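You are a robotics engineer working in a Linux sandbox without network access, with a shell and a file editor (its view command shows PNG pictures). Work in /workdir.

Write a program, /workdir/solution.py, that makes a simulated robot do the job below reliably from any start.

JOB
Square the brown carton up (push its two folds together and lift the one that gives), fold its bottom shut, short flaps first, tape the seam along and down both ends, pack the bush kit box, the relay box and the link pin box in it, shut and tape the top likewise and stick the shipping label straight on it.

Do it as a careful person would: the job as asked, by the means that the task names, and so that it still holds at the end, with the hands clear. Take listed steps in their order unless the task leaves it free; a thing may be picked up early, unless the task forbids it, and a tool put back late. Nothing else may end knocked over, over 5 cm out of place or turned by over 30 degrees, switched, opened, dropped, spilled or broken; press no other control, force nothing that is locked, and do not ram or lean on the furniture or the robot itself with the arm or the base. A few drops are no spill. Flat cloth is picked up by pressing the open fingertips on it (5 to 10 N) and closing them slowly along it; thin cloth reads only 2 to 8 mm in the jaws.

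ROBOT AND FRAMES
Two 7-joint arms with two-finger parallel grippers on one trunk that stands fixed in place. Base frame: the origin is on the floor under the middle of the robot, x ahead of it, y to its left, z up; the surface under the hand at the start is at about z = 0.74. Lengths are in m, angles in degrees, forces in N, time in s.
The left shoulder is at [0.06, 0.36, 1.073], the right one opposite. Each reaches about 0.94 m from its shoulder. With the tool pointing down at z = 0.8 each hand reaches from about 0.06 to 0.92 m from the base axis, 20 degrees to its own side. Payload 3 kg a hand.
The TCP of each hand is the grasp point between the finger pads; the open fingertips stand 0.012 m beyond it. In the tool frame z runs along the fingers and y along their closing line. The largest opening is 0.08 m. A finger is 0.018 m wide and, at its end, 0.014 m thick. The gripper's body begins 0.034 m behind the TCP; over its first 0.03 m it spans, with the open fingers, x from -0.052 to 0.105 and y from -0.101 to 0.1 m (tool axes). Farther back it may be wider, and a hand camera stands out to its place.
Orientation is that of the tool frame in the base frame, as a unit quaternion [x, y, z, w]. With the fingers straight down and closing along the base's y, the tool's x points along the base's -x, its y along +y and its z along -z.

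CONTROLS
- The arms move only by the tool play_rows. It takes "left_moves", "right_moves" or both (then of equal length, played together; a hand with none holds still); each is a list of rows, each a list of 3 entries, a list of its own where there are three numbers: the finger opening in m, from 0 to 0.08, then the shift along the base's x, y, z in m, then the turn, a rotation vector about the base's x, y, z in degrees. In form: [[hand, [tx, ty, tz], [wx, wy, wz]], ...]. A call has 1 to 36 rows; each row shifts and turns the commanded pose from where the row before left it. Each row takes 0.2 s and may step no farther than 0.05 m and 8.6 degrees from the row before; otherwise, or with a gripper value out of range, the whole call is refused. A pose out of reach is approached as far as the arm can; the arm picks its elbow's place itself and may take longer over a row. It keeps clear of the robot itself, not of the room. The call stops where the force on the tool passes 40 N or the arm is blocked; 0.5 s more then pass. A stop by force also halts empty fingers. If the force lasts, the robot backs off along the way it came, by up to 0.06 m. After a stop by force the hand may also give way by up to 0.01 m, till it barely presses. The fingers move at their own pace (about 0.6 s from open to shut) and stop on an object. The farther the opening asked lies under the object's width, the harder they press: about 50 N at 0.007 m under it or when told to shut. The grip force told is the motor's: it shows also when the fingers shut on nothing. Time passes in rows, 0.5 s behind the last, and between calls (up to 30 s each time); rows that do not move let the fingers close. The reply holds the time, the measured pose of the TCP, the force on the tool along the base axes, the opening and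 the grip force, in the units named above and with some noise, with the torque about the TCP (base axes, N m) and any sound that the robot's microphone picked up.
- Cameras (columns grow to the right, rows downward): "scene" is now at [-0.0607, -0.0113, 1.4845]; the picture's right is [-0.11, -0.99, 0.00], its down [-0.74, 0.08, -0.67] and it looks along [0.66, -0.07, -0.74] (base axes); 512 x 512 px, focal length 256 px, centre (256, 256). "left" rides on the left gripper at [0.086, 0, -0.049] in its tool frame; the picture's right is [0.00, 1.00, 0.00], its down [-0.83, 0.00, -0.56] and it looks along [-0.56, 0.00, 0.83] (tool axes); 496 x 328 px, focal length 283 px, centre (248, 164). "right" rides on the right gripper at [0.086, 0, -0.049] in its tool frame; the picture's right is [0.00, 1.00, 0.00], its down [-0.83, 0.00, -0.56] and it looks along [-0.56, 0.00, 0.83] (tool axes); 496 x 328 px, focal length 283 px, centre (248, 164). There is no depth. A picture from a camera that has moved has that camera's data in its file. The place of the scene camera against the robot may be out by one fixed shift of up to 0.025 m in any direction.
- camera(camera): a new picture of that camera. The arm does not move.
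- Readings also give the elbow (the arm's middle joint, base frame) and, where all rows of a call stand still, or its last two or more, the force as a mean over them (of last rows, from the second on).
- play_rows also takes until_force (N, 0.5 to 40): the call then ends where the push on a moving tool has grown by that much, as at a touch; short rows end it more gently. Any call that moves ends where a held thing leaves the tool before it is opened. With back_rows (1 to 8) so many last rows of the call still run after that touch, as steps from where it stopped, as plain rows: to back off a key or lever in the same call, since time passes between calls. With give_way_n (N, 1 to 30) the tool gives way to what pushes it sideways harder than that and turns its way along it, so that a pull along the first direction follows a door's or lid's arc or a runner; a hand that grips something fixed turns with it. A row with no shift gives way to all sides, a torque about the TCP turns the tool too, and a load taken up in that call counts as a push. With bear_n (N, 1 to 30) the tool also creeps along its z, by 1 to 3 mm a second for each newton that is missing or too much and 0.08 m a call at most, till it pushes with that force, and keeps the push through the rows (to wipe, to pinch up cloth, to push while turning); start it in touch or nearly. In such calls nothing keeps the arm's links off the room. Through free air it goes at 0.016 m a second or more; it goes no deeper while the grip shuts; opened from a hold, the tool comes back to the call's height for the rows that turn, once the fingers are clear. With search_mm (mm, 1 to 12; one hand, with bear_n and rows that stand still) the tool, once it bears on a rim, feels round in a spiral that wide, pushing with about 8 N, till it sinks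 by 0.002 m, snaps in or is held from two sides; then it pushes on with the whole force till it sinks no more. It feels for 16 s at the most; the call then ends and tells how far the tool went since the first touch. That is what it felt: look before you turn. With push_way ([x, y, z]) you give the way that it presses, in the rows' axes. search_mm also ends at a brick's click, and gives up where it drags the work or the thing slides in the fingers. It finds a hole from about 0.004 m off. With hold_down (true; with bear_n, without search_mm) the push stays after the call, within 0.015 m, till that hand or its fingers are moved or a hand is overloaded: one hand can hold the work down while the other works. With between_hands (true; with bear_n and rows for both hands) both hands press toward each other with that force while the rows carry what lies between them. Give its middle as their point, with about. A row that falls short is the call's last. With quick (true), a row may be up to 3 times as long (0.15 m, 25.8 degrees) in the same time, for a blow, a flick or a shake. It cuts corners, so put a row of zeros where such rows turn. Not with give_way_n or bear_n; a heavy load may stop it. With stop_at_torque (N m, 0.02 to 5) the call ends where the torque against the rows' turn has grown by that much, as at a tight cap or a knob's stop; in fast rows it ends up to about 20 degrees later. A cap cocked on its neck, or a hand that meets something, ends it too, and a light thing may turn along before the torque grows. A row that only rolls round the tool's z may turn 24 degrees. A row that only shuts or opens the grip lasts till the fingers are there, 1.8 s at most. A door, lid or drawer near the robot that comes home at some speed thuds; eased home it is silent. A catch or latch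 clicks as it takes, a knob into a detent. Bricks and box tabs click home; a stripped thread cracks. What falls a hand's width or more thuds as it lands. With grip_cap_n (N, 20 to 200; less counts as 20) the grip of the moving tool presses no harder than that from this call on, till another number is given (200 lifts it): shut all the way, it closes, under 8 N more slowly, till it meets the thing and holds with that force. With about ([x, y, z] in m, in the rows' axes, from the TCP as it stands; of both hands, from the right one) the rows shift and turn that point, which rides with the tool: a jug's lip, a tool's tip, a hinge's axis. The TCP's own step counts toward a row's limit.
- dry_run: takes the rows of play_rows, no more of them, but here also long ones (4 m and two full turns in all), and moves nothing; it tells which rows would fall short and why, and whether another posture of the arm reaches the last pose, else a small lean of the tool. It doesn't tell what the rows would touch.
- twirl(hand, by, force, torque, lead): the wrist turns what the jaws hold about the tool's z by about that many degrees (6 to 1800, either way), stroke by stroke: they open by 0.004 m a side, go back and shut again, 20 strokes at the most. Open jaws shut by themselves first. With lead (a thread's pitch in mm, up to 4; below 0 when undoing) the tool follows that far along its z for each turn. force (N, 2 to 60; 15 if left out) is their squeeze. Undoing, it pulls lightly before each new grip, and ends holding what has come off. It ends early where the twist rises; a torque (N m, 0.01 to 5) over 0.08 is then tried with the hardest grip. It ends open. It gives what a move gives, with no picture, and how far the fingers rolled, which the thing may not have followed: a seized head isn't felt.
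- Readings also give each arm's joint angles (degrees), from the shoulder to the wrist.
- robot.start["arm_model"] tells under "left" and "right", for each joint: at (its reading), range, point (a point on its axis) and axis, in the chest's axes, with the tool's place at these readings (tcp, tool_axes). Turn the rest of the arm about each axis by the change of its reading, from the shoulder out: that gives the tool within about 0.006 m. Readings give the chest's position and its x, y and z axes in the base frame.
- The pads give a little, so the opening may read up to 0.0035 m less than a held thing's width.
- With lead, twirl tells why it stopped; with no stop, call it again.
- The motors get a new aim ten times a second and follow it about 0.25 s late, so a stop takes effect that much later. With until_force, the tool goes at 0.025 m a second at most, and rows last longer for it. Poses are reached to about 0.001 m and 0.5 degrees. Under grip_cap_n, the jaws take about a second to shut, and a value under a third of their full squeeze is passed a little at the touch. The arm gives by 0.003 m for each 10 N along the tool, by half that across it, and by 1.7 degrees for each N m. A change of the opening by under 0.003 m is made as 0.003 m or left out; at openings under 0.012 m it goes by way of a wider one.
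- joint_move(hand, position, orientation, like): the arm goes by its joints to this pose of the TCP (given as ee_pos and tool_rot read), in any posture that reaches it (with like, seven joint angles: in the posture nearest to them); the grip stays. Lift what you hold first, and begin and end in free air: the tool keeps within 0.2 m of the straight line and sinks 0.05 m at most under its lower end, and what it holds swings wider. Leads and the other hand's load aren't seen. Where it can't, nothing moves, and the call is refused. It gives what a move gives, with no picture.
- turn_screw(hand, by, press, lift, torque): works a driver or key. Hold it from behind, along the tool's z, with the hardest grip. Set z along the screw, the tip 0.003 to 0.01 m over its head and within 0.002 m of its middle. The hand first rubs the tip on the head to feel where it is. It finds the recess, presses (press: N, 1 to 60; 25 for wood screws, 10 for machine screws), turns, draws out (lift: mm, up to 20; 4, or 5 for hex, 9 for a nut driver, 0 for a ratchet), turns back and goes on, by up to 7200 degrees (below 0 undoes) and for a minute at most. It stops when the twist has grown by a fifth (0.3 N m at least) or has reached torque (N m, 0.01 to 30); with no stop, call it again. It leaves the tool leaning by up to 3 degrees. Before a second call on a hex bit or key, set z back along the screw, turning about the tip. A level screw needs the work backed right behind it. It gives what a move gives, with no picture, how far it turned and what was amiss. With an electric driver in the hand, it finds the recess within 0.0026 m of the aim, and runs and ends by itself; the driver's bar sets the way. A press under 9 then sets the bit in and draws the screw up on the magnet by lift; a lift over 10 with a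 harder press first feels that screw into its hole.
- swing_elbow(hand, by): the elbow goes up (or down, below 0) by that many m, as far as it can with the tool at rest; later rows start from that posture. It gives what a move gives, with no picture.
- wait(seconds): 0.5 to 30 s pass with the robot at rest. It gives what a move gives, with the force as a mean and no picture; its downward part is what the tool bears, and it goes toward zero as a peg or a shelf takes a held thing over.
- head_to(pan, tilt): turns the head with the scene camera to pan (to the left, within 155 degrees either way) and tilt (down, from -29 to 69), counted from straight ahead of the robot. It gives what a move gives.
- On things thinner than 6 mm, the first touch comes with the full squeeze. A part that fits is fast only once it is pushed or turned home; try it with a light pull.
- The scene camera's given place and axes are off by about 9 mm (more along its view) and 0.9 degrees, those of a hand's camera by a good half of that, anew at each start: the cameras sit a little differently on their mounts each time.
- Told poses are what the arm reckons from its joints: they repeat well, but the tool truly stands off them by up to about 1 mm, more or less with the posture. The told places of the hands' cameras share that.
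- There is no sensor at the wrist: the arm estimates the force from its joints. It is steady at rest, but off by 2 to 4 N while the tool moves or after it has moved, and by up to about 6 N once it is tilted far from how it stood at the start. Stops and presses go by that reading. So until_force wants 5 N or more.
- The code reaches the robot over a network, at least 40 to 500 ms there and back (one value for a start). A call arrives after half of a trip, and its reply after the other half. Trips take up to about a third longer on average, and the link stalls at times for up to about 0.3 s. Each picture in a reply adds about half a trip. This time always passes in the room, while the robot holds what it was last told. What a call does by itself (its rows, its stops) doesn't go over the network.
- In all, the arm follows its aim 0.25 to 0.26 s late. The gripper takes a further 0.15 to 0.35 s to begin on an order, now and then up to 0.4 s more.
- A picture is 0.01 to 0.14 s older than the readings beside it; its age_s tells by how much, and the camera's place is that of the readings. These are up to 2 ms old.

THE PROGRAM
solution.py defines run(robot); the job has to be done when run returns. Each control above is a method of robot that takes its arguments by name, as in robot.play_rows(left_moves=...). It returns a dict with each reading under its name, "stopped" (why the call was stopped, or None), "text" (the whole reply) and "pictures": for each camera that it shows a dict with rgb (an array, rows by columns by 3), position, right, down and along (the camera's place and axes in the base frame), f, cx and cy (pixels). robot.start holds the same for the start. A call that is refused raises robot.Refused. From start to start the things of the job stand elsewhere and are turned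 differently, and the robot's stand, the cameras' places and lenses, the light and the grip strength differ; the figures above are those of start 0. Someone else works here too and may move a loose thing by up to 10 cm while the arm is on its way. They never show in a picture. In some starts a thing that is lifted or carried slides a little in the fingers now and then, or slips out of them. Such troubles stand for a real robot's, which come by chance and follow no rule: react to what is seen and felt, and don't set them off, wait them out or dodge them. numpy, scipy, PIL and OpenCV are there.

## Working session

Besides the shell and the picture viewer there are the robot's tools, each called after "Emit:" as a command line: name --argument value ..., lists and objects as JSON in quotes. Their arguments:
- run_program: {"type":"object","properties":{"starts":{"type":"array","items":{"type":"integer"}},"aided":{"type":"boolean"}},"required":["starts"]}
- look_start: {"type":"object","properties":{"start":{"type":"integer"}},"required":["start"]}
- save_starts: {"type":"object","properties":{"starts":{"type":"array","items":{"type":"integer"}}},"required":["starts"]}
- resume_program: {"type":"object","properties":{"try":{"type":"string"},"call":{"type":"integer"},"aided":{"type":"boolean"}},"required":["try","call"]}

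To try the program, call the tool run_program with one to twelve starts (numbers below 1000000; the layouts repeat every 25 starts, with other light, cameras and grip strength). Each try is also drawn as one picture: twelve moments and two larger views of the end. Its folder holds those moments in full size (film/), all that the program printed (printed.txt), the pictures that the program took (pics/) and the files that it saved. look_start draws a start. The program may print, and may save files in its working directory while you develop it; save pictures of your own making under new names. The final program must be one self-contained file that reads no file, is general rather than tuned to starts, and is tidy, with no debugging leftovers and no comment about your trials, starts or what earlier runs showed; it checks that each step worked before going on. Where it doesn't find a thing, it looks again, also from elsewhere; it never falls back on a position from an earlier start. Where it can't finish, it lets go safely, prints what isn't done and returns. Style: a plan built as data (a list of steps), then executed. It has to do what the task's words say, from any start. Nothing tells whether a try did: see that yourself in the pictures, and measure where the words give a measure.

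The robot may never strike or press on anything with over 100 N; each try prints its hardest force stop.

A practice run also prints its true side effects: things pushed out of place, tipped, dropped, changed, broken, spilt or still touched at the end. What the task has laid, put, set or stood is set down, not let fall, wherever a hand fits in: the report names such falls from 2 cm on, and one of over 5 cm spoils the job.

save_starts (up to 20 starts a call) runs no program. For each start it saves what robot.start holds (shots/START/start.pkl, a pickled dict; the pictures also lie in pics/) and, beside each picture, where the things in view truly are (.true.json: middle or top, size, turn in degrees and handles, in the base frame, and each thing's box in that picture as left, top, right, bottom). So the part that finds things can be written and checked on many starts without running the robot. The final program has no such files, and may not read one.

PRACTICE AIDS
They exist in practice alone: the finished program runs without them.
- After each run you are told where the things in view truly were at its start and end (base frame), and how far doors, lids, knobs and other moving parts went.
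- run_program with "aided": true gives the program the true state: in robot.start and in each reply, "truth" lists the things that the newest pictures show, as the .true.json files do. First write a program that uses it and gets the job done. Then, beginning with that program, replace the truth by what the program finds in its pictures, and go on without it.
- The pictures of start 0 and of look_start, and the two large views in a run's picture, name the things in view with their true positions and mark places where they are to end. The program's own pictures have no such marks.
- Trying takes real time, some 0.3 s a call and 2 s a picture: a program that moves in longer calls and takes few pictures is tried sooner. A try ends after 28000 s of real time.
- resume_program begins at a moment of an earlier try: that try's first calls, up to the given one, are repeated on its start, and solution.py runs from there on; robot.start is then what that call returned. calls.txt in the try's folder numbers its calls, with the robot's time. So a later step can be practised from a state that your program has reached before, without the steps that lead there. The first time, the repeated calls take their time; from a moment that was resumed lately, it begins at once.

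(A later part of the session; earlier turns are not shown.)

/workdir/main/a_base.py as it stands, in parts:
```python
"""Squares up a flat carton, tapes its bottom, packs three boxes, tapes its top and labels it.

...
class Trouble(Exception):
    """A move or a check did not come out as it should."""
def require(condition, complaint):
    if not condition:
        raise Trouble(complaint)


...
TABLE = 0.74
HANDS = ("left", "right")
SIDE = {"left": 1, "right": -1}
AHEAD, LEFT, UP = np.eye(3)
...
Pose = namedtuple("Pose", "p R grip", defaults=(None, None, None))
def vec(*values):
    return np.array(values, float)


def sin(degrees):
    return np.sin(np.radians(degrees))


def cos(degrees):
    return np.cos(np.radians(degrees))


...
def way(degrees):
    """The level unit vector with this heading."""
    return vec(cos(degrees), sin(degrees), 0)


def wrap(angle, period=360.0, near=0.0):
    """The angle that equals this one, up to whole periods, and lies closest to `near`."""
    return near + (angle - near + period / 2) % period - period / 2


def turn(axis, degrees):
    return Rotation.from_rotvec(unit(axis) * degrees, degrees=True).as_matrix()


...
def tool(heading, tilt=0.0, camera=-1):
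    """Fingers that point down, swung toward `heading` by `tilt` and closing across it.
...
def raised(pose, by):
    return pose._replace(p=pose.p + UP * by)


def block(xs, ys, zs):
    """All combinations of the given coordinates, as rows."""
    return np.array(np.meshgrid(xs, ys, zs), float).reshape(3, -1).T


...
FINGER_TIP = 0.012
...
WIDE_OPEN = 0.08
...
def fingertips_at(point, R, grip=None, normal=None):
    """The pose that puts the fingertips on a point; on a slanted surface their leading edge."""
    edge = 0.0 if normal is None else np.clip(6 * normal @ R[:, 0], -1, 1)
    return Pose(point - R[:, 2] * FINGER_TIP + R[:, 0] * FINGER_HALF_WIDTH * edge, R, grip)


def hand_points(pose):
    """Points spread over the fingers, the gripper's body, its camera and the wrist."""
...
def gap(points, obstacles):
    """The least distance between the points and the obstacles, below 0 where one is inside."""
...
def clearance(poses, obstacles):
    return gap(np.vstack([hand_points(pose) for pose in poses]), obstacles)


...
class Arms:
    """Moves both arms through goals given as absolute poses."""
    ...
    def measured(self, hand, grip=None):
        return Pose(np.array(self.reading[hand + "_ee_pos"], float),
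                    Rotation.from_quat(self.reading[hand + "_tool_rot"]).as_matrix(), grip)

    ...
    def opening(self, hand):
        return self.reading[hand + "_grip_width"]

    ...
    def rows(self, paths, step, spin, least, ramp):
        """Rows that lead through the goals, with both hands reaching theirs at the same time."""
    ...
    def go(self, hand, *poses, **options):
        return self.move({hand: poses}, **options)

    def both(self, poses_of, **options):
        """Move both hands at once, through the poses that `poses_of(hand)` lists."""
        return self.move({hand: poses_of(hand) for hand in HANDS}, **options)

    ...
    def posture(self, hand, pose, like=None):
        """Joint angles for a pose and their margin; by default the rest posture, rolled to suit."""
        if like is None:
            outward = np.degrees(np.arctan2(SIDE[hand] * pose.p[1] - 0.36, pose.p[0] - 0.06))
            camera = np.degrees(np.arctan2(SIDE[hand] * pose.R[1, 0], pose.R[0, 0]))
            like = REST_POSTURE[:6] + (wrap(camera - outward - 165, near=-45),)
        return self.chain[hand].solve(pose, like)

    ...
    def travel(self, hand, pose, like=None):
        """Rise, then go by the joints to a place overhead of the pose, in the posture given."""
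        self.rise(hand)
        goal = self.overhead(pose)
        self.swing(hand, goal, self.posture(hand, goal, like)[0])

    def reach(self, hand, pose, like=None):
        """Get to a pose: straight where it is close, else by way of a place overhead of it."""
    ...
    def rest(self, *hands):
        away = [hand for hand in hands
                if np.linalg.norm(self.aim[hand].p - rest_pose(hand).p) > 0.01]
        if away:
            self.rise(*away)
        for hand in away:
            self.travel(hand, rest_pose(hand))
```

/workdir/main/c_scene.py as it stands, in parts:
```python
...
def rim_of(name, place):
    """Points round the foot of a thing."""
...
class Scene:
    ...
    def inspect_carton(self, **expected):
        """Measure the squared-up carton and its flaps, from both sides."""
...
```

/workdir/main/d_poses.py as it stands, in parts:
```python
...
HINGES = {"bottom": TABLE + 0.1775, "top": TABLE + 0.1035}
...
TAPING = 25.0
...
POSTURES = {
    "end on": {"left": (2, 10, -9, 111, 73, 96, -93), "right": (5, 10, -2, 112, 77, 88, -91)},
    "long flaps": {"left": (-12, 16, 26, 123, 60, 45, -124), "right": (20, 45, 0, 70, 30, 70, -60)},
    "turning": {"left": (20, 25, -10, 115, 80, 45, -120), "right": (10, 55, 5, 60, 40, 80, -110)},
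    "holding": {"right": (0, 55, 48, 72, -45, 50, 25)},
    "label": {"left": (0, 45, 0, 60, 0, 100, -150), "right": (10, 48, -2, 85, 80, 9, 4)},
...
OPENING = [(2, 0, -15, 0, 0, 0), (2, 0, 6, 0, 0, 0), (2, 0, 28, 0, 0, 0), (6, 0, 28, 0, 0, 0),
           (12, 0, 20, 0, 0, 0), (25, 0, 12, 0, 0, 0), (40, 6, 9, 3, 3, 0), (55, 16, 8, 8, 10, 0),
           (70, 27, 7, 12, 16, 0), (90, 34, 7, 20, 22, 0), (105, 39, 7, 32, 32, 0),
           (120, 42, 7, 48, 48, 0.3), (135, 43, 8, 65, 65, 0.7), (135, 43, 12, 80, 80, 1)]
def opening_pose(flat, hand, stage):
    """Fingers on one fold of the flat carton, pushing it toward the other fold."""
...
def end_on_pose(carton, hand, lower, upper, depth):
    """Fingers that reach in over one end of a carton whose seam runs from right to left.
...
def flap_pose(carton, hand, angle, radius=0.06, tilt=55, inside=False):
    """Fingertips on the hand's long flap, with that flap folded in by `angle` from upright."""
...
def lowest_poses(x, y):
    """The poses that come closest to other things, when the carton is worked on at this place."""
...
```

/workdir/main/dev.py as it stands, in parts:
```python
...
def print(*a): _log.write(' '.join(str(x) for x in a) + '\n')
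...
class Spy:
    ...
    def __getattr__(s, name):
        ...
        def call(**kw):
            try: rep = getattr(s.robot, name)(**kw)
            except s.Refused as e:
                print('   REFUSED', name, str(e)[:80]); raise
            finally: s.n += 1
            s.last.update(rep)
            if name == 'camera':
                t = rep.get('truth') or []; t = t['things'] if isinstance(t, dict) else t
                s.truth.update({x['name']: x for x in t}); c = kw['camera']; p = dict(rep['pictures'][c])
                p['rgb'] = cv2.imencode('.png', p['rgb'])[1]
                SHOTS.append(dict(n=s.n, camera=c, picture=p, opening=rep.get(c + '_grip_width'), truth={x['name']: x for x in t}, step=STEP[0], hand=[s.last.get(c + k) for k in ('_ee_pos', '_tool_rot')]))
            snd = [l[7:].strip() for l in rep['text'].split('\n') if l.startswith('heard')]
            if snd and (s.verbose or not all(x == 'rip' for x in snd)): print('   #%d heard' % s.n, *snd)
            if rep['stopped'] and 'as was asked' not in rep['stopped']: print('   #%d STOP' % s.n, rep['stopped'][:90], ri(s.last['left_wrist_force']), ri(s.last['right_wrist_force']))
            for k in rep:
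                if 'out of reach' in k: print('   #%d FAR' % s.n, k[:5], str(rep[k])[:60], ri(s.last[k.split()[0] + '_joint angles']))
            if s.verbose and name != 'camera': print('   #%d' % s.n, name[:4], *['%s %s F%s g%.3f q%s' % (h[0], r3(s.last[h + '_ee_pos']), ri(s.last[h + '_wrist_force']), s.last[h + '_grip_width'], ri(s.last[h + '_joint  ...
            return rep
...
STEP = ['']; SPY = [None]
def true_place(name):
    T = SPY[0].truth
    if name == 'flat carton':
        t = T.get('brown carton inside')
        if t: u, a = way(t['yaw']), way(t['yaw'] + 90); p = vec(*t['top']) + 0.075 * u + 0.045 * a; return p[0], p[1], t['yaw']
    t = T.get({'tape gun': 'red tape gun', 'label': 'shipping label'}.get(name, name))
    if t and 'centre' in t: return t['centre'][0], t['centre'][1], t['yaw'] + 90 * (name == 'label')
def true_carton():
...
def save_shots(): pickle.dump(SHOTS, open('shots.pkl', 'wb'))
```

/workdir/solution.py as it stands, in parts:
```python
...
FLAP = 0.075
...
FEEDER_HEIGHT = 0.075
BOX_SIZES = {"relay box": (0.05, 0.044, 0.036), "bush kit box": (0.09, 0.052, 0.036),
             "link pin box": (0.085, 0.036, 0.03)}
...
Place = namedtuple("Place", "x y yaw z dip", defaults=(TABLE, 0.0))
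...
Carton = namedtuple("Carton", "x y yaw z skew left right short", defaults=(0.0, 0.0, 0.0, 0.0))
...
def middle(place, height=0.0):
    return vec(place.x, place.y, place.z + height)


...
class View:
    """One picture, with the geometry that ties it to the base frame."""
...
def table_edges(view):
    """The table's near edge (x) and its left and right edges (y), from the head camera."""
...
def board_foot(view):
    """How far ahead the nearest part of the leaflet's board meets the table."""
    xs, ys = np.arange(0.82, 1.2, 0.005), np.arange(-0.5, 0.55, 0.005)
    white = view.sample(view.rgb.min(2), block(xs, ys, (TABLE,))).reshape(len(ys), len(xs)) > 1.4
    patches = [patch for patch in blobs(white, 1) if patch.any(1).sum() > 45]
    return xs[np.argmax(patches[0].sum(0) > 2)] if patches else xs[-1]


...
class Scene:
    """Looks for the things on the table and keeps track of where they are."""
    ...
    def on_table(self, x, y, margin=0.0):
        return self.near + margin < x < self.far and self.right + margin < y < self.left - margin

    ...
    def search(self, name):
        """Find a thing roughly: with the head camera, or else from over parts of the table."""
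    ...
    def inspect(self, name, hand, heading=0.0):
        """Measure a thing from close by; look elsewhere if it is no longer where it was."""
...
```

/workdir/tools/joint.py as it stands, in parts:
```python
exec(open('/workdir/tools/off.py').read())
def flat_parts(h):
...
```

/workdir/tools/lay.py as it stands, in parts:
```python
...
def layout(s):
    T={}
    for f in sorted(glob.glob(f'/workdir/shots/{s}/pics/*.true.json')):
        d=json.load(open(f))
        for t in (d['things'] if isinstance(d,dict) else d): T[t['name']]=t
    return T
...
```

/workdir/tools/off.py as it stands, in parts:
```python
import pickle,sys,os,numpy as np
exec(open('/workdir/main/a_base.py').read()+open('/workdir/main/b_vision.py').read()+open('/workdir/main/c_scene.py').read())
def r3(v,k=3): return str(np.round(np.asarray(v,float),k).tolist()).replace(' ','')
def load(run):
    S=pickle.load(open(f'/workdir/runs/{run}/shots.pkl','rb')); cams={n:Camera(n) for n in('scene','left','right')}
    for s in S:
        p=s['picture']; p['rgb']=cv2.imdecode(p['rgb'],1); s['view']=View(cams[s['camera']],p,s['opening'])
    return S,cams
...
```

```bash
cd /workdir && cat >> main/d_poses.py <<'E'


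# How a box is held: the camera's heading from the box's own, how far the fingers swing toward
# the camera and sideways, how far from the box's middle they are and how deep their tips reach.
Grasp = namedtuple("Grasp", "side tilt roll shift depth")


def box_pose(name, place, grasp):
    _, width, height = BOX_SIZES[name]
    heading = place.yaw + grasp.side
    R = turn(way(heading), grasp.roll) @ tool(heading, grasp.tilt, 1)
    point = middle(place, height + FINGER_TIP - grasp.depth) + way(heading) * grasp.shift
    return Pose(point, R, width + 0.022)
E
cat > main/e_job.py <<'E'


# ---------------------------------------------------------------------------------------------
# The steps of the job
# ---------------------------------------------------------------------------------------------

BOX_GRIP = 25
FLAP_GRIP = 50
GUN_GRIP_FORCE = 200
CARRY_HEIGHT = 0.1


class Job:
    """One method for each step; each looks before it acts and checks what it has done."""

    def __init__(self, robot):
        self.arms = Arms(robot)
        self.scene = Scene(self.arms)
        self.site = None
        self.put_back = {}

    # ----- Making room ---------------------------------------------------------------------------

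    def survey(self):
        """Find everything, and choose the spot where the carton is worked on."""
        scene = self.scene
        scene.survey()
        fixed = scene.obstacles("flat carton", *BOX_SIZES)
        nearest = max(scene.near + 0.1, 0.63)
        sites = block(nearest + np.arange(5) * 0.01, np.arange(-0.04, 0.13, 0.01), (TABLE,))
        self.site = max(sites, key=lambda site: min(clearance(lowest_poses(*site[:2]), fixed), 0.02)
                        - 0.1 * np.hypot(site[0] - 0.67, site[1] - 0.04))

    def hand_for(self, name):
        return "left" if self.scene.places[name].y > self.site[1] - 0.05 else "right"

    def choose_grasp(self, name, hand):
        """The plainest grasp that the arm reaches with the hand clear of everything else."""
        place, obstacles = self.scene.places[name], self.scene.obstacles(name)
        ranked = []
        for side, tilt, roll, shift, depth in block((0, 180), (0, -20, 20, -35, 35), (0, -18, 18),
                                                    (0, -0.22, 0.22), (0.022, 0.016)):
            grasp = Grasp(side, tilt, roll, shift * BOX_SIZES[name][0], depth)
            pose = box_pose(name, place, grasp)
            swing = abs(wrap(SIDE[hand] * (place.yaw + side) - 115))
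            room = min(clearance([pose, raised(pose, 0.04)], obstacles),
                       hand_points(pose)[:, 2].min() - TABLE + 0.005, 0.01)
            cost = (swing / 60 + abs(tilt) / 15 + abs(roll) / 4 + abs(shift) * 4 - depth * 200
                    - room * 1500)
            if swing < 135 and room > 0:
                ranked.append((cost, grasp, pose))
        for _, grasp, pose in sorted(ranked, key=lambda entry: entry[0]):
            if all(self.arms.posture(hand, raised(pose, up))[1] > 8 for up in (0, CARRY_HEIGHT)):
                return grasp
        raise Trouble(f"there is no room to take the {name}")

    def free_spot(self, name, hand):
        """A place at the hand's side of the table, out of the way of the work."""
        scene, side = self.scene, SIDE[hand]
        obstacles = scene.obstacles(name)

        def merit(place):
            if not scene.on_table(place.x, place.y, 0.06):
                return -9
            hands = [box_pose(name, place, grasp) for grasp in
                     (Grasp(0, 0, 0, 0, 0.022), PACKING[name][0]._replace(side=180))]
            room = min(clearance(hands, obstacles), gap(rim_of(name, place), obstacles) - 0.03)
            return (8 * min(room, 0.02) + min(abs(place.y - self.site[1]), 0.54)
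                    - 0.3 * abs(place.x - 0.66) - 0.05 * abs(place.y))

        spots = block(np.arange(0.58, 0.82, 0.02), side * np.arange(0.3, 0.69, 0.015))
        return max((Place(x, y, 90 * side) for x, y in spots), key=merit)

    def pick_up(self, hand, pose, width, force, like=None):
        """Go down round a thing, feeling for anything in the way, and grip it."""
        arms = self.arms
        arms.reach(hand, raised(pose, 0.055), like)
        require(not arms.go(hand, pose, step=0.01, until_force=9), "the fingers met something")
        self.put_back[hand] = pose
        require(abs(arms.grasp(hand, force) - width) < 0.012, "the grip is not as expected")

    def set_down(self, hand, pose, step=0.005):
        """Lower what the hand holds until it is borne, and let go; gives how high that was."""
        arms = self.arms
        arms.go(hand, raised(pose, -0.006)._replace(grip=None), step=step, until_force=6)
        return arms.measured(hand).p[2] - pose.p[2]

    def let_go(self, hand, wider=0.022, up=0.07):
        arms = self.arms
        arms.go(hand, Pose(grip=min(arms.opening(hand) + wider, WIDE_OPEN)))
        self.put_back.pop(hand, None)
        arms.go(hand, raised(arms.aim[hand], up), step=0.025)

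    def set_aside(self, name):
        """Move a box to the side, turned the way in which it will go into the carton."""
        arms, scene = self.arms, self.scene
        if name not in scene.places:
            scene.places[name] = scene.search(name)
        hand = self.hand_for(name)
        arms.rest(*(other for other in HANDS if other != hand))
        scene.inspect(name, hand, scene.places[name].yaw + self.choose_grasp(name, hand).side)
        place, grasp, spot = scene.places[name], self.choose_grasp(name, hand), None
        spot = self.free_spot(name, hand)
        taking = box_pose(name, place, grasp)
        self.pick_up(hand, taking, BOX_SIZES[name][1], BOX_GRIP)
        setting = box_pose(name, spot, grasp._replace(side=0, roll=grasp.roll / 2))
        lifted = raised(taking, CARRY_HEIGHT)
        drawn = lifted._replace(p=np.minimum(lifted.p, (0.8, 9, 9)))
        arms.go(hand, *(pose._replace(grip=None) for pose in (
            lifted, drawn, raised(setting, CARRY_HEIGHT), raised(setting, 0.02))), step=0.03)
        self.put_back[hand] = setting
        require(arms.opening(hand) > 0.02, f"the {name} has slipped out")
        self.set_down(hand, setting)
        scene.places[name] = spot
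        self.let_go(hand)

    # ----- Squaring the carton up ----------------------------------------------------------------

    def opening_room(self, flat, obstacles):
        return clearance([opening_pose(flat, hand, stage) for hand in HANDS
                          for stage in OPENING[:1] + OPENING[6::2]], obstacles)

    def straighten_flat(self):
        """Slide the flat carton, under two fingertips, to where both folds can be got at."""
        arms, scene = self.arms, self.scene
        obstacles = scene.obstacles("flat carton")
        for _ in range(4):
            arms.rest("right")
            flat = scene.inspect("flat carton", "left")
            lying = min(gap(rim_of("flat carton", flat), obstacles), 0.01)

            def way_to(goal):
                return [Place(*values) for values in np.linspace(flat[:3], goal[:3], 7)[1:]]

            def merit(goal):
                rims = np.vstack([rim_of("flat carton", place) for place in way_to(goal)])
                return (min(self.opening_room(goal, obstacles), 0.015)
                        + min(gap(rims, obstacles) - lying, 0)
                        - 0.05 * np.hypot(goal.x - self.site[0] - 0.02, goal.y - self.site[1] + 0.04))

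            spots = block(self.site[0] + np.arange(-0.01, 0.06, 0.02), np.arange(-0.1, 0.16, 0.015))
            goal = max((Place(x, y, -90) for x, y in spots), key=merit)
            if abs(flat.yaw + 90) < 5 and merit(flat) > merit(goal) - 0.003:
                return

            def pressing(place, height):
                point = middle(place, height) - way(place.yaw) * 0.165
                return fingertips_at(point, tool(place.yaw), 0.07)

            arms.reach("left", pressing(flat, 0.03))
            arms.go("left", pressing(flat, 0.004), step=0.005, until_force=12)
            height = arms.aim["left"].p[2] - FINGER_TIP - TABLE
            arms.go("left", *(pressing(place, height) for place in way_to(goal)), step=0.01, spin=3)
            arms.go("left", pressing(goal, 0.06))
            scene.places["flat carton"] = goal
        raise Trouble("the flat carton does not slide into place")

    def square_up(self):
        """Push the folds together, follow the one that rises, and stand the carton bottom up."""
        arms, scene = self.arms, self.scene
        flat = scene.places["flat carton"]
        for hand in HANDS:
            arms.travel(hand, opening_pose(flat, hand, OPENING[0]))
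        arms.both(lambda hand: [raised(opening_pose(flat, hand, OPENING[0]), 0.03)])
        require(not arms.both(lambda hand: [opening_pose(flat, hand, OPENING[0])], step=0.01,
                              until_force=12), "the fingers met something")
        arms.both(lambda hand: [opening_pose(flat, hand, stage) for stage in OPENING[1:]], least=4)
        holds = dict(arms.aim)
        centre = (holds["left"].p + holds["right"].p) / 2
        along = way(flat.yaw)

        def carried(hand, point, roll, apart=0.0):
            frame = turn(along, -roll)
            R = tool(flat.yaw + 90 - 90 * SIDE[hand], 80 + 10 * min(roll / 45, 1))
            offset = frame @ (holds[hand].p - centre) - along * SIDE[hand] * apart
            return Pose(point + offset, frame @ R)

        standing = self.site + UP * 0.133
        high = vec(*standing[:2], centre[2] + 0.06)
        arms.both(lambda hand: [carried(hand, centre + UP * 0.06, 0),
                                carried(hand, (centre + UP * 0.06 + high) / 2, 45),
                                carried(hand, high, 90), carried(hand, standing + UP * 0.012, 90)],
                  spin=6)
        arms.both(lambda hand: [carried(hand, standing, 90)], step=0.004)
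        arms.both(lambda hand: [carried(hand, standing, 90, 0.1)], step=0.01)
        del scene.places["flat carton"]
        scene.carton = Carton(*self.site[:2], flat.yaw + 146, HINGES["bottom"], 9)
        carton = scene.inspect_carton()
        require(abs(carton.skew) < 20, "the carton is not square")

    # ----- Folding -------------------------------------------------------------------------------

    def swivel(self, yaw):
        """Pinch the upright long flap and slide the carton round until its seam has this heading.

        The flap that is pinched is the one on the right of the seam.
        """
        arms, scene = self.arms, self.scene

        def pinching(carton):
            point = middle(carton, 0.054) + way(carton.yaw - 90 - carton.skew) * 0.0765
            return Pose(point, tool(carton.yaw, 0, 1))

        for _ in range(3):
            carton = scene.carton
            goal = carton._replace(x=self.site[0], y=self.site[1], yaw=yaw)
            if np.linalg.norm(middle(carton) - middle(goal)) < 0.015 and abs(carton.yaw - yaw) < 6:
                return
            arms.rest("right")
            arms.reach("left", raised(pinching(carton), 0.06)._replace(grip=0.05))
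            arms.go("left", pinching(carton), step=0.02)
            require(0.001 < arms.grasp("left", FLAP_GRIP) < 0.008, "the flap is not in the fingers")
            arms.go("left", *(raised(pinching(Carton(*values)), 0.001)
                              for values in np.linspace(carton, goal, 10)[1:]))
            self.let_go("left", 0.04)
            scene.inspect_carton(x=goal.x, y=goal.y, yaw=yaw)
        raise Trouble("the carton does not slide into place")

    def fold_short_flaps(self):
        """Press both short flaps down from the ends, and fold one long flap over them."""
        arms, scene = self.arms, self.scene
        carton = scene.carton
        inner = 0.058 - np.clip(-FLAP * sin(carton.left) - 0.008, 0, 0.013)

        def level(height, depth):
            return (inner, height), (inner - 0.081, height + 0.047), depth

        def folding(angle, height=0.005, depth=0.024):
            return (inner, height), (0.058 * sin(angle) - 0.011 * cos(angle),
                                     0.058 * cos(angle) + 0.011 * sin(angle)), depth

        def through(*stages, **options):
            arms.both(lambda hand: [end_on_pose(carton, hand, *stage) for stage in stages],
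                      **options)

        for hand in HANDS:
            arms.travel(hand, end_on_pose(carton, hand, *level(0.13, -0.06)),
                        POSTURES["end on"][hand])
        through(level(0.13, -0.06), level(0.055, -0.025), step=0.03)
        through(level(0.05, 0.012), level(0.032, 0.024), level(0.005, 0.024), step=0.008, ramp=True)
        through(*(folding(angle) for angle in (0, 20, 40, 55, 65, 65, 40, 15)), folding(15, 0.022),
                step=0.008, spin=2, ramp=True)
        through(folding(15, 0.022, -0.05), step=0.02)
        carton = scene.inspect_carton(left=28, right=0, short=65)
        require(carton.left > 12 and carton.short > 50, "the short flaps have sprung back")

    def fold_long_flaps(self):
        arms, scene = self.arms, self.scene
        carton = scene.carton
        for hand in HANDS:
            start = flap_pose(carton, hand, -20)
            arms.travel(hand, start._replace(p=start.p + way(carton.yaw + 90) * 0.06 * SIDE[hand]),
                        POSTURES["long flaps"][hand])
        arms.both(lambda hand: [raised(flap_pose(carton, hand, -30), 0.05),
                                flap_pose(carton, hand, -20)])
        stages = {"left": (28, 42, 55, 72, 92, 92), "right": (0, 25, 50, 72, 92, 92)}
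        arms.both(lambda hand: [flap_pose(carton, hand, angle, np.interp(angle, (45, 70), (0.06, 0.05)))
                                for angle in stages[hand]], step=0.01)
        arms.both(lambda hand: [raised(arms.aim[hand], 0.08)], step=0.02)
        carton = scene.inspect_carton(left=42, right=42, short=75)
        require(min(carton.left, carton.right) > 25, "the long flaps have sprung back")

    def recover(self):
        """Set down whatever is held, and bring both hands to rest."""
        arms = self.arms
        for hand in HANDS:
            if hand in self.put_back:
                self.let_go(hand)
        arms.rest(*HANDS)


# For each box: how it is held, how far across the carton its middle goes, and what lies under it.
PACKING = {"relay box": (Grasp(0, 30, 0, -0.018, 0.013), 0.0505, 0.0),
           "bush kit box": (Grasp(0, 30, 0, -0.002, 0.013), 0.026, 0.0),
           "link pin box": (Grasp(0, 0, 0, 0, 0.013), -0.02, 0.036)}


# ---------------------------------------------------------------------------------------------
# The plan
# ---------------------------------------------------------------------------------------------

Step = namedtuple("Step", "goal action arguments", defaults=((),))

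PLAN = [
    Step("find the things", Job.survey),
    *(Step(f"set the {name} aside", Job.set_aside, (name,)) for name in BOX_SIZES),
    Step("lay the flat carton straight", Job.straighten_flat),
    Step("square the carton up", Job.square_up),
    Step("turn the carton's ends to the hands", Job.swivel, (90,)),
    Step("fold the short bottom flaps", Job.fold_short_flaps),
    Step("turn the carton for taping", Job.swivel, (TAPING,)),
    Step("fold the long bottom flaps", Job.fold_long_flaps),
]
E
python - <<'E'
s=open('/workdir/main/a_base.py').read()
s=s.replace('''def block(xs, ys, zs):
    """All combinations of the given coordinates, as rows."""
    return np.array(np.meshgrid(xs, ys, zs), float).reshape(3, -1).T''','''def block(*values):
    """All combinations of the given coordinates, as rows."""
    return np.array(np.meshgrid(*values), float).reshape(len(values), -1).T''')
open('/workdir/main/a_base.py','w').write(s)
s=open('/workdir/main/dev.py').read()
s=s.replace("t['yaw'] + 90 * (name == 'label')","t['yaw'] + 90 * (name in ('label', 'relay box'))")
s+='''
def pack_state(job):
    sc = job.scene
    return dict(aim={h: tuple(p) for h, p in job.arms.aim.items()}, job={k: v for k, v in vars(job).items() if k not in ('arms', 'scene', 'put_back')},
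                scene={k: v for k, v in vars(sc).items() if k not in ('arms', 'cameras', 'views', 'places', 'carton')}, places={k: tuple(v) for k, v in sc.places.items()},
                carton=sc.carton and tuple(sc.carton), cams={k: (c.mount, c.table) for k, c in sc.cameras.items()})
def unpack_state(job, st):
    sc = job.scene; job.arms.aim = {h: Pose(*p) for h, p in st['aim'].items()}; vars(job).update(st['job']); vars(sc).update(st['scene'])
    sc.places = {k: Place(*v) for k, v in st['places'].items()}; sc.carton = st['carton'] and Carton(*st['carton'])
    for k, (m, t) in st['cams'].items(): sc.cameras[k].mount, sc.cameras[k].table = m, t
def run(robot):
    st = pickle.loads(base64.b64decode(STATE)) if STATE else None
    SPY[0] = robot = Spy(robot, st['n'] if st else 0); job = Job(robot); t0 = time.time()
    if st: unpack_state(job, st)
    try:
        for i, step in enumerate(PLAN):
            if i < (st['step'] if st else 0) or i in SKIP: continue
            if i > LAST: break
            pickle.dump({**pack_state(job), 'n': robot.n, 'step': i}, open('state%d.pkl' % i, 'wb')); STEP[0] = step.goal; robot.verbose = i in VERBOSE
            print('[%d] %s #%d t%.0f real %.0f' % (i, step.goal, robot.n, robot.last['clock'], time.time() - t0))
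            for attempt in range(TRIES):
                try: step.action(job, *step.arguments); break
                except Trouble as e:
                    print('   TROUBLE #%d' % robot.n, e, '@', ','.join('%s:%d' % (f.name, f.lineno) for f in traceback.extract_tb(e.__traceback__)[1:3]))
                    if attempt == TRIES - 1: raise SystemExit
                    job.recover()
            if i == 0: print('   site', r3(job.site[:2]), 'table', r3([job.scene.near, job.scene.left, job.scene.right]), r3(job.scene.board))
        else: print('DONE')
        pickle.dump({**pack_state(job), 'n': robot.n, 'step': i + (i <= LAST)}, open('state%d.pkl' % (i + (i <= LAST)), 'wb'))
    except SystemExit: pass
    except Exception: print(traceback.format_exc()[-700:])
    print('end #%d t%.0f real %.0f' % (robot.n, robot.last['clock'], time.time() - t0)); save_shots()
'''
open('/workdir/main/dev.py','w').write(s)
E
cat > tools/B <<'E'
#!/usr/bin/env python
"""B [last=N] [v=1,2] [tries=N] [from=RUN:STEP] [skip=..] [extra=file]: builds the development solution.py"""
import sys,base64,pickle,ast,glob
o=dict(a.split('=') for a in sys.argv[1:]); st=None
if 'from' in o:
    r,k=o['from'].split(':'); d=glob.glob(f'/workdir/runs/{r}*')[0]; raw=open(f'{d}/state{k}.pkl','rb').read(); st=base64.b64encode(raw)
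    print('resume',d.split('/')[-1],'call',pickle.loads(raw)['n'],'| calls.txt:',open(d+'/calls.txt').read().strip().split('\n')[-1][:60])
src=''.join(open(f'/workdir/main/{f}.py').read() for f in('a_base','b_vision','c_scene','d_poses','e_job','dev'))
src+=f"\nSTATE={st!r}\nLAST={o.get('last',99)}\nVERBOSE=[{o.get('v','')}]\nSKIP=[{o.get('skip','')}]\nTRIES={o.get('tries',1)}\n"+(open(o['extra']).read() if 'extra' in o else '')
ast.parse(src); open('/workdir/solution.py','w').write(src)
E
chmod +x tools/B; tools/B v=4,5; cat > tools/plan_test.py <<'E'
"""Checks the layout planning on the 25 layouts, from their true places."""
import sys,pickle,time; sys.path.insert(0,'/workdir/tools'); from lay import layout
exec(''.join(open(f'/workdir/main/{f}.py').read() for f in('a_base','b_vision','c_scene','d_poses','e_job')))
def r3(v,k=2): return str(np.round(np.asarray(v,float),k).tolist()).replace(' ','')
for s in range(25):
    T=layout(s); st=pickle.load(open(f'/workdir/shots/{s}/start.pkl','rb')); R=type('R',(),{'start':st}); j=Job(R); sc=j.scene; t0=time.time()
    v=View(sc.cameras['scene'],st['pictures']['scene']); b=sc.spot('bush kit box',v); d=np.array(b[:2])-T['bush kit box']['centre'][:2]
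    e=table_edges(v); sc.near,sc.left,sc.right=e[0]-d[0],e[1]-d[1],e[2]-d[1]; f=board_foot(v); sc.board=(min(f[0],1.08)-d[0],f[1],f[2])
    for n in BOX_SIZES: t=T[n]; sc.places[n]=Place(*t['centre'][:2],t['yaw']+90*(n=='relay box'))
    t=T.get('red tape gun'); sc.places['tape gun']=Place(*t['centre'][:2],t['yaw']) if t else Place(.78,sc.left-.26,0)
    t=T['shipping label']; sc.places['label']=Place(*t['centre'][:2],wrap(t['yaw']+90,180),.815)
    t=T['brown carton inside']; p=vec(*t['top'])+.075*way(t['yaw'])+.045*way(t['yaw']+90); sc.places['flat carton']=Place(p[0],p[1],t['yaw'])
    sc.survey=lambda:0; j.survey(); fx=sc.obstacles('flat carton',*BOX_SIZES); o=[r3(j.site[:2]),'%d'%(1e3*clearance(lowest_poses(*j.site[:2]),fx))]
    for n in BOX_SIZES:
        h=j.hand_for(n)
        try: g=j.choose_grasp(n,h); o.append('%s%s'%(h[0],('t%d r%d s%d d%d'%(g.tilt,g.roll,g.shift*1e3,g.depth*1e3)).replace('t0 ','').replace('r0 ','').replace('s0 ','').replace('d22','')))
        except Trouble as e: o.append('NONE')
        p=sc.places[n]=j.free_spot(n,h); o.append(r3(p[:2])+'%d'%(1e3*gap(rim_of(n,p),sc.obstacles(n))))
    print(s,*o,'%.1fs'%(time.time()-t0))
E
python tools/plan_test.py
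```

```text
0 [0.68,0.04] 17 l [0.66,0.59]157 r [0.66,-0.51]246 ld16 [0.76,0.59]57 4.2s
1 [0.67,0.08] 19 l [0.66,0.63]116 rs19  [0.66,-0.47]133 lt-20 s18  [0.76,0.65]57 4.0s
2 [0.67,0.03] 22 l [0.66,0.54]135 r [0.66,-0.51]146 l [0.76,0.54]57 4.2s
3 [0.66,0.02] 17 l [0.66,0.51]142 r [0.66,-0.53]77 lr18 d16 [0.76,0.51]57 4.1s
4 [0.66,0.04] 20 l [0.66,0.59]87 rr18 d16 [0.66,-0.51]138 NONE [0.76,0.65]57 4.1s
5 [0.67,0.02] 22 l [0.66,0.54]126 rt35 s-19  [0.66,-0.53]183 ls-18  [0.76,0.54]57 3.9s
6 [0.65,0.04] 23 l [0.66,0.57]179 r [0.66,-0.51]168 NONE [0.76,0.57]57 4.2s
7 [0.67,0.04] 39 l [0.66,0.57]167 r [0.66,-0.51]188 l [0.76,0.57]57 3.4s
8 [0.64,-0.02] 13 ls-9 d16 [0.66,0.53]157 r [0.66,-0.57]102 ld16 [0.76,0.53]57 3.5s
9 [0.65,0.01] 22 l [0.66,0.5]136 rt-20 s19  [0.66,-0.57]82 l [0.76,0.5]57 3.5s
10 [0.65,0.04] 26 l [0.66,0.59]59 r [0.66,-0.51]266 l [0.76,0.65]57 3.9s
11 [0.67,0.04] 20 l [0.66,0.59]151 r [0.66,-0.51]207 ld16 [0.76,0.59]57 4.1s
12 [0.64,0.09] 18 ld16 [0.66,0.62]197 rr18 d16 [0.66,-0.48]63 l [0.76,0.62]57 4.1s
13 [0.66,0.05] 21 ls-9  [0.66,0.6]99 rr18 d16 [0.66,-0.5]180 l [0.76,0.65]57 4.2s
14 [0.63,0.08] 19 l [0.66,0.63]134 rs19 d16 [0.66,-0.47]88 ls18  [0.76,0.65]57 3.9s
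15 [0.66,0.05] 20 l [0.66,0.6]151 r [0.66,-0.5]221 ls18  [0.76,0.6]57 3.9s
16 [0.66,0.04] 23 ls9  [0.66,0.59]131 r [0.66,-0.51]180 lt-20 s-18  [0.76,0.59]57 3.7s
17 [0.63,0.04] 15 l [0.66,0.59]135 r [0.66,-0.51]159 lt-20 s18 d16 [0.76,0.59]57 4.5s
18 [0.67,0.12] 12 l [0.66,0.66]132 NONE [0.66,-0.42]68 l [0.76,0.66]57 4.6s
19 [0.63,0.08] 20 l [0.66,0.63]88 rt-20 s19  [0.66,-0.47]94 l [0.76,0.68]57 4.3s
20 [0.64,0.04] 19 NONE [0.66,0.6]84 r [0.66,-0.51]280 l [0.76,0.68]57 5.8s
21 [0.63,-0.04] 24 l [0.66,0.5]148 rr18 d16 [0.66,-0.59]118 ld16 [0.76,0.5]57 4.2s
22 [0.64,0.04] 23 l [0.66,0.59]141 r [0.66,-0.51]155 ld16 [0.76,0.59]57 4.9s
23 [0.63,0.04] -12 l [0.66,0.6]85 rs19  [0.66,-0.51]234 lt35 s18 d16 [0.76,0.68]57 4.8s
24 [0.63,0.04] 23 l [0.66,0.59]52 r [0.66,-0.51]288 ld16 [0.76,0.66]57 4.6s
```

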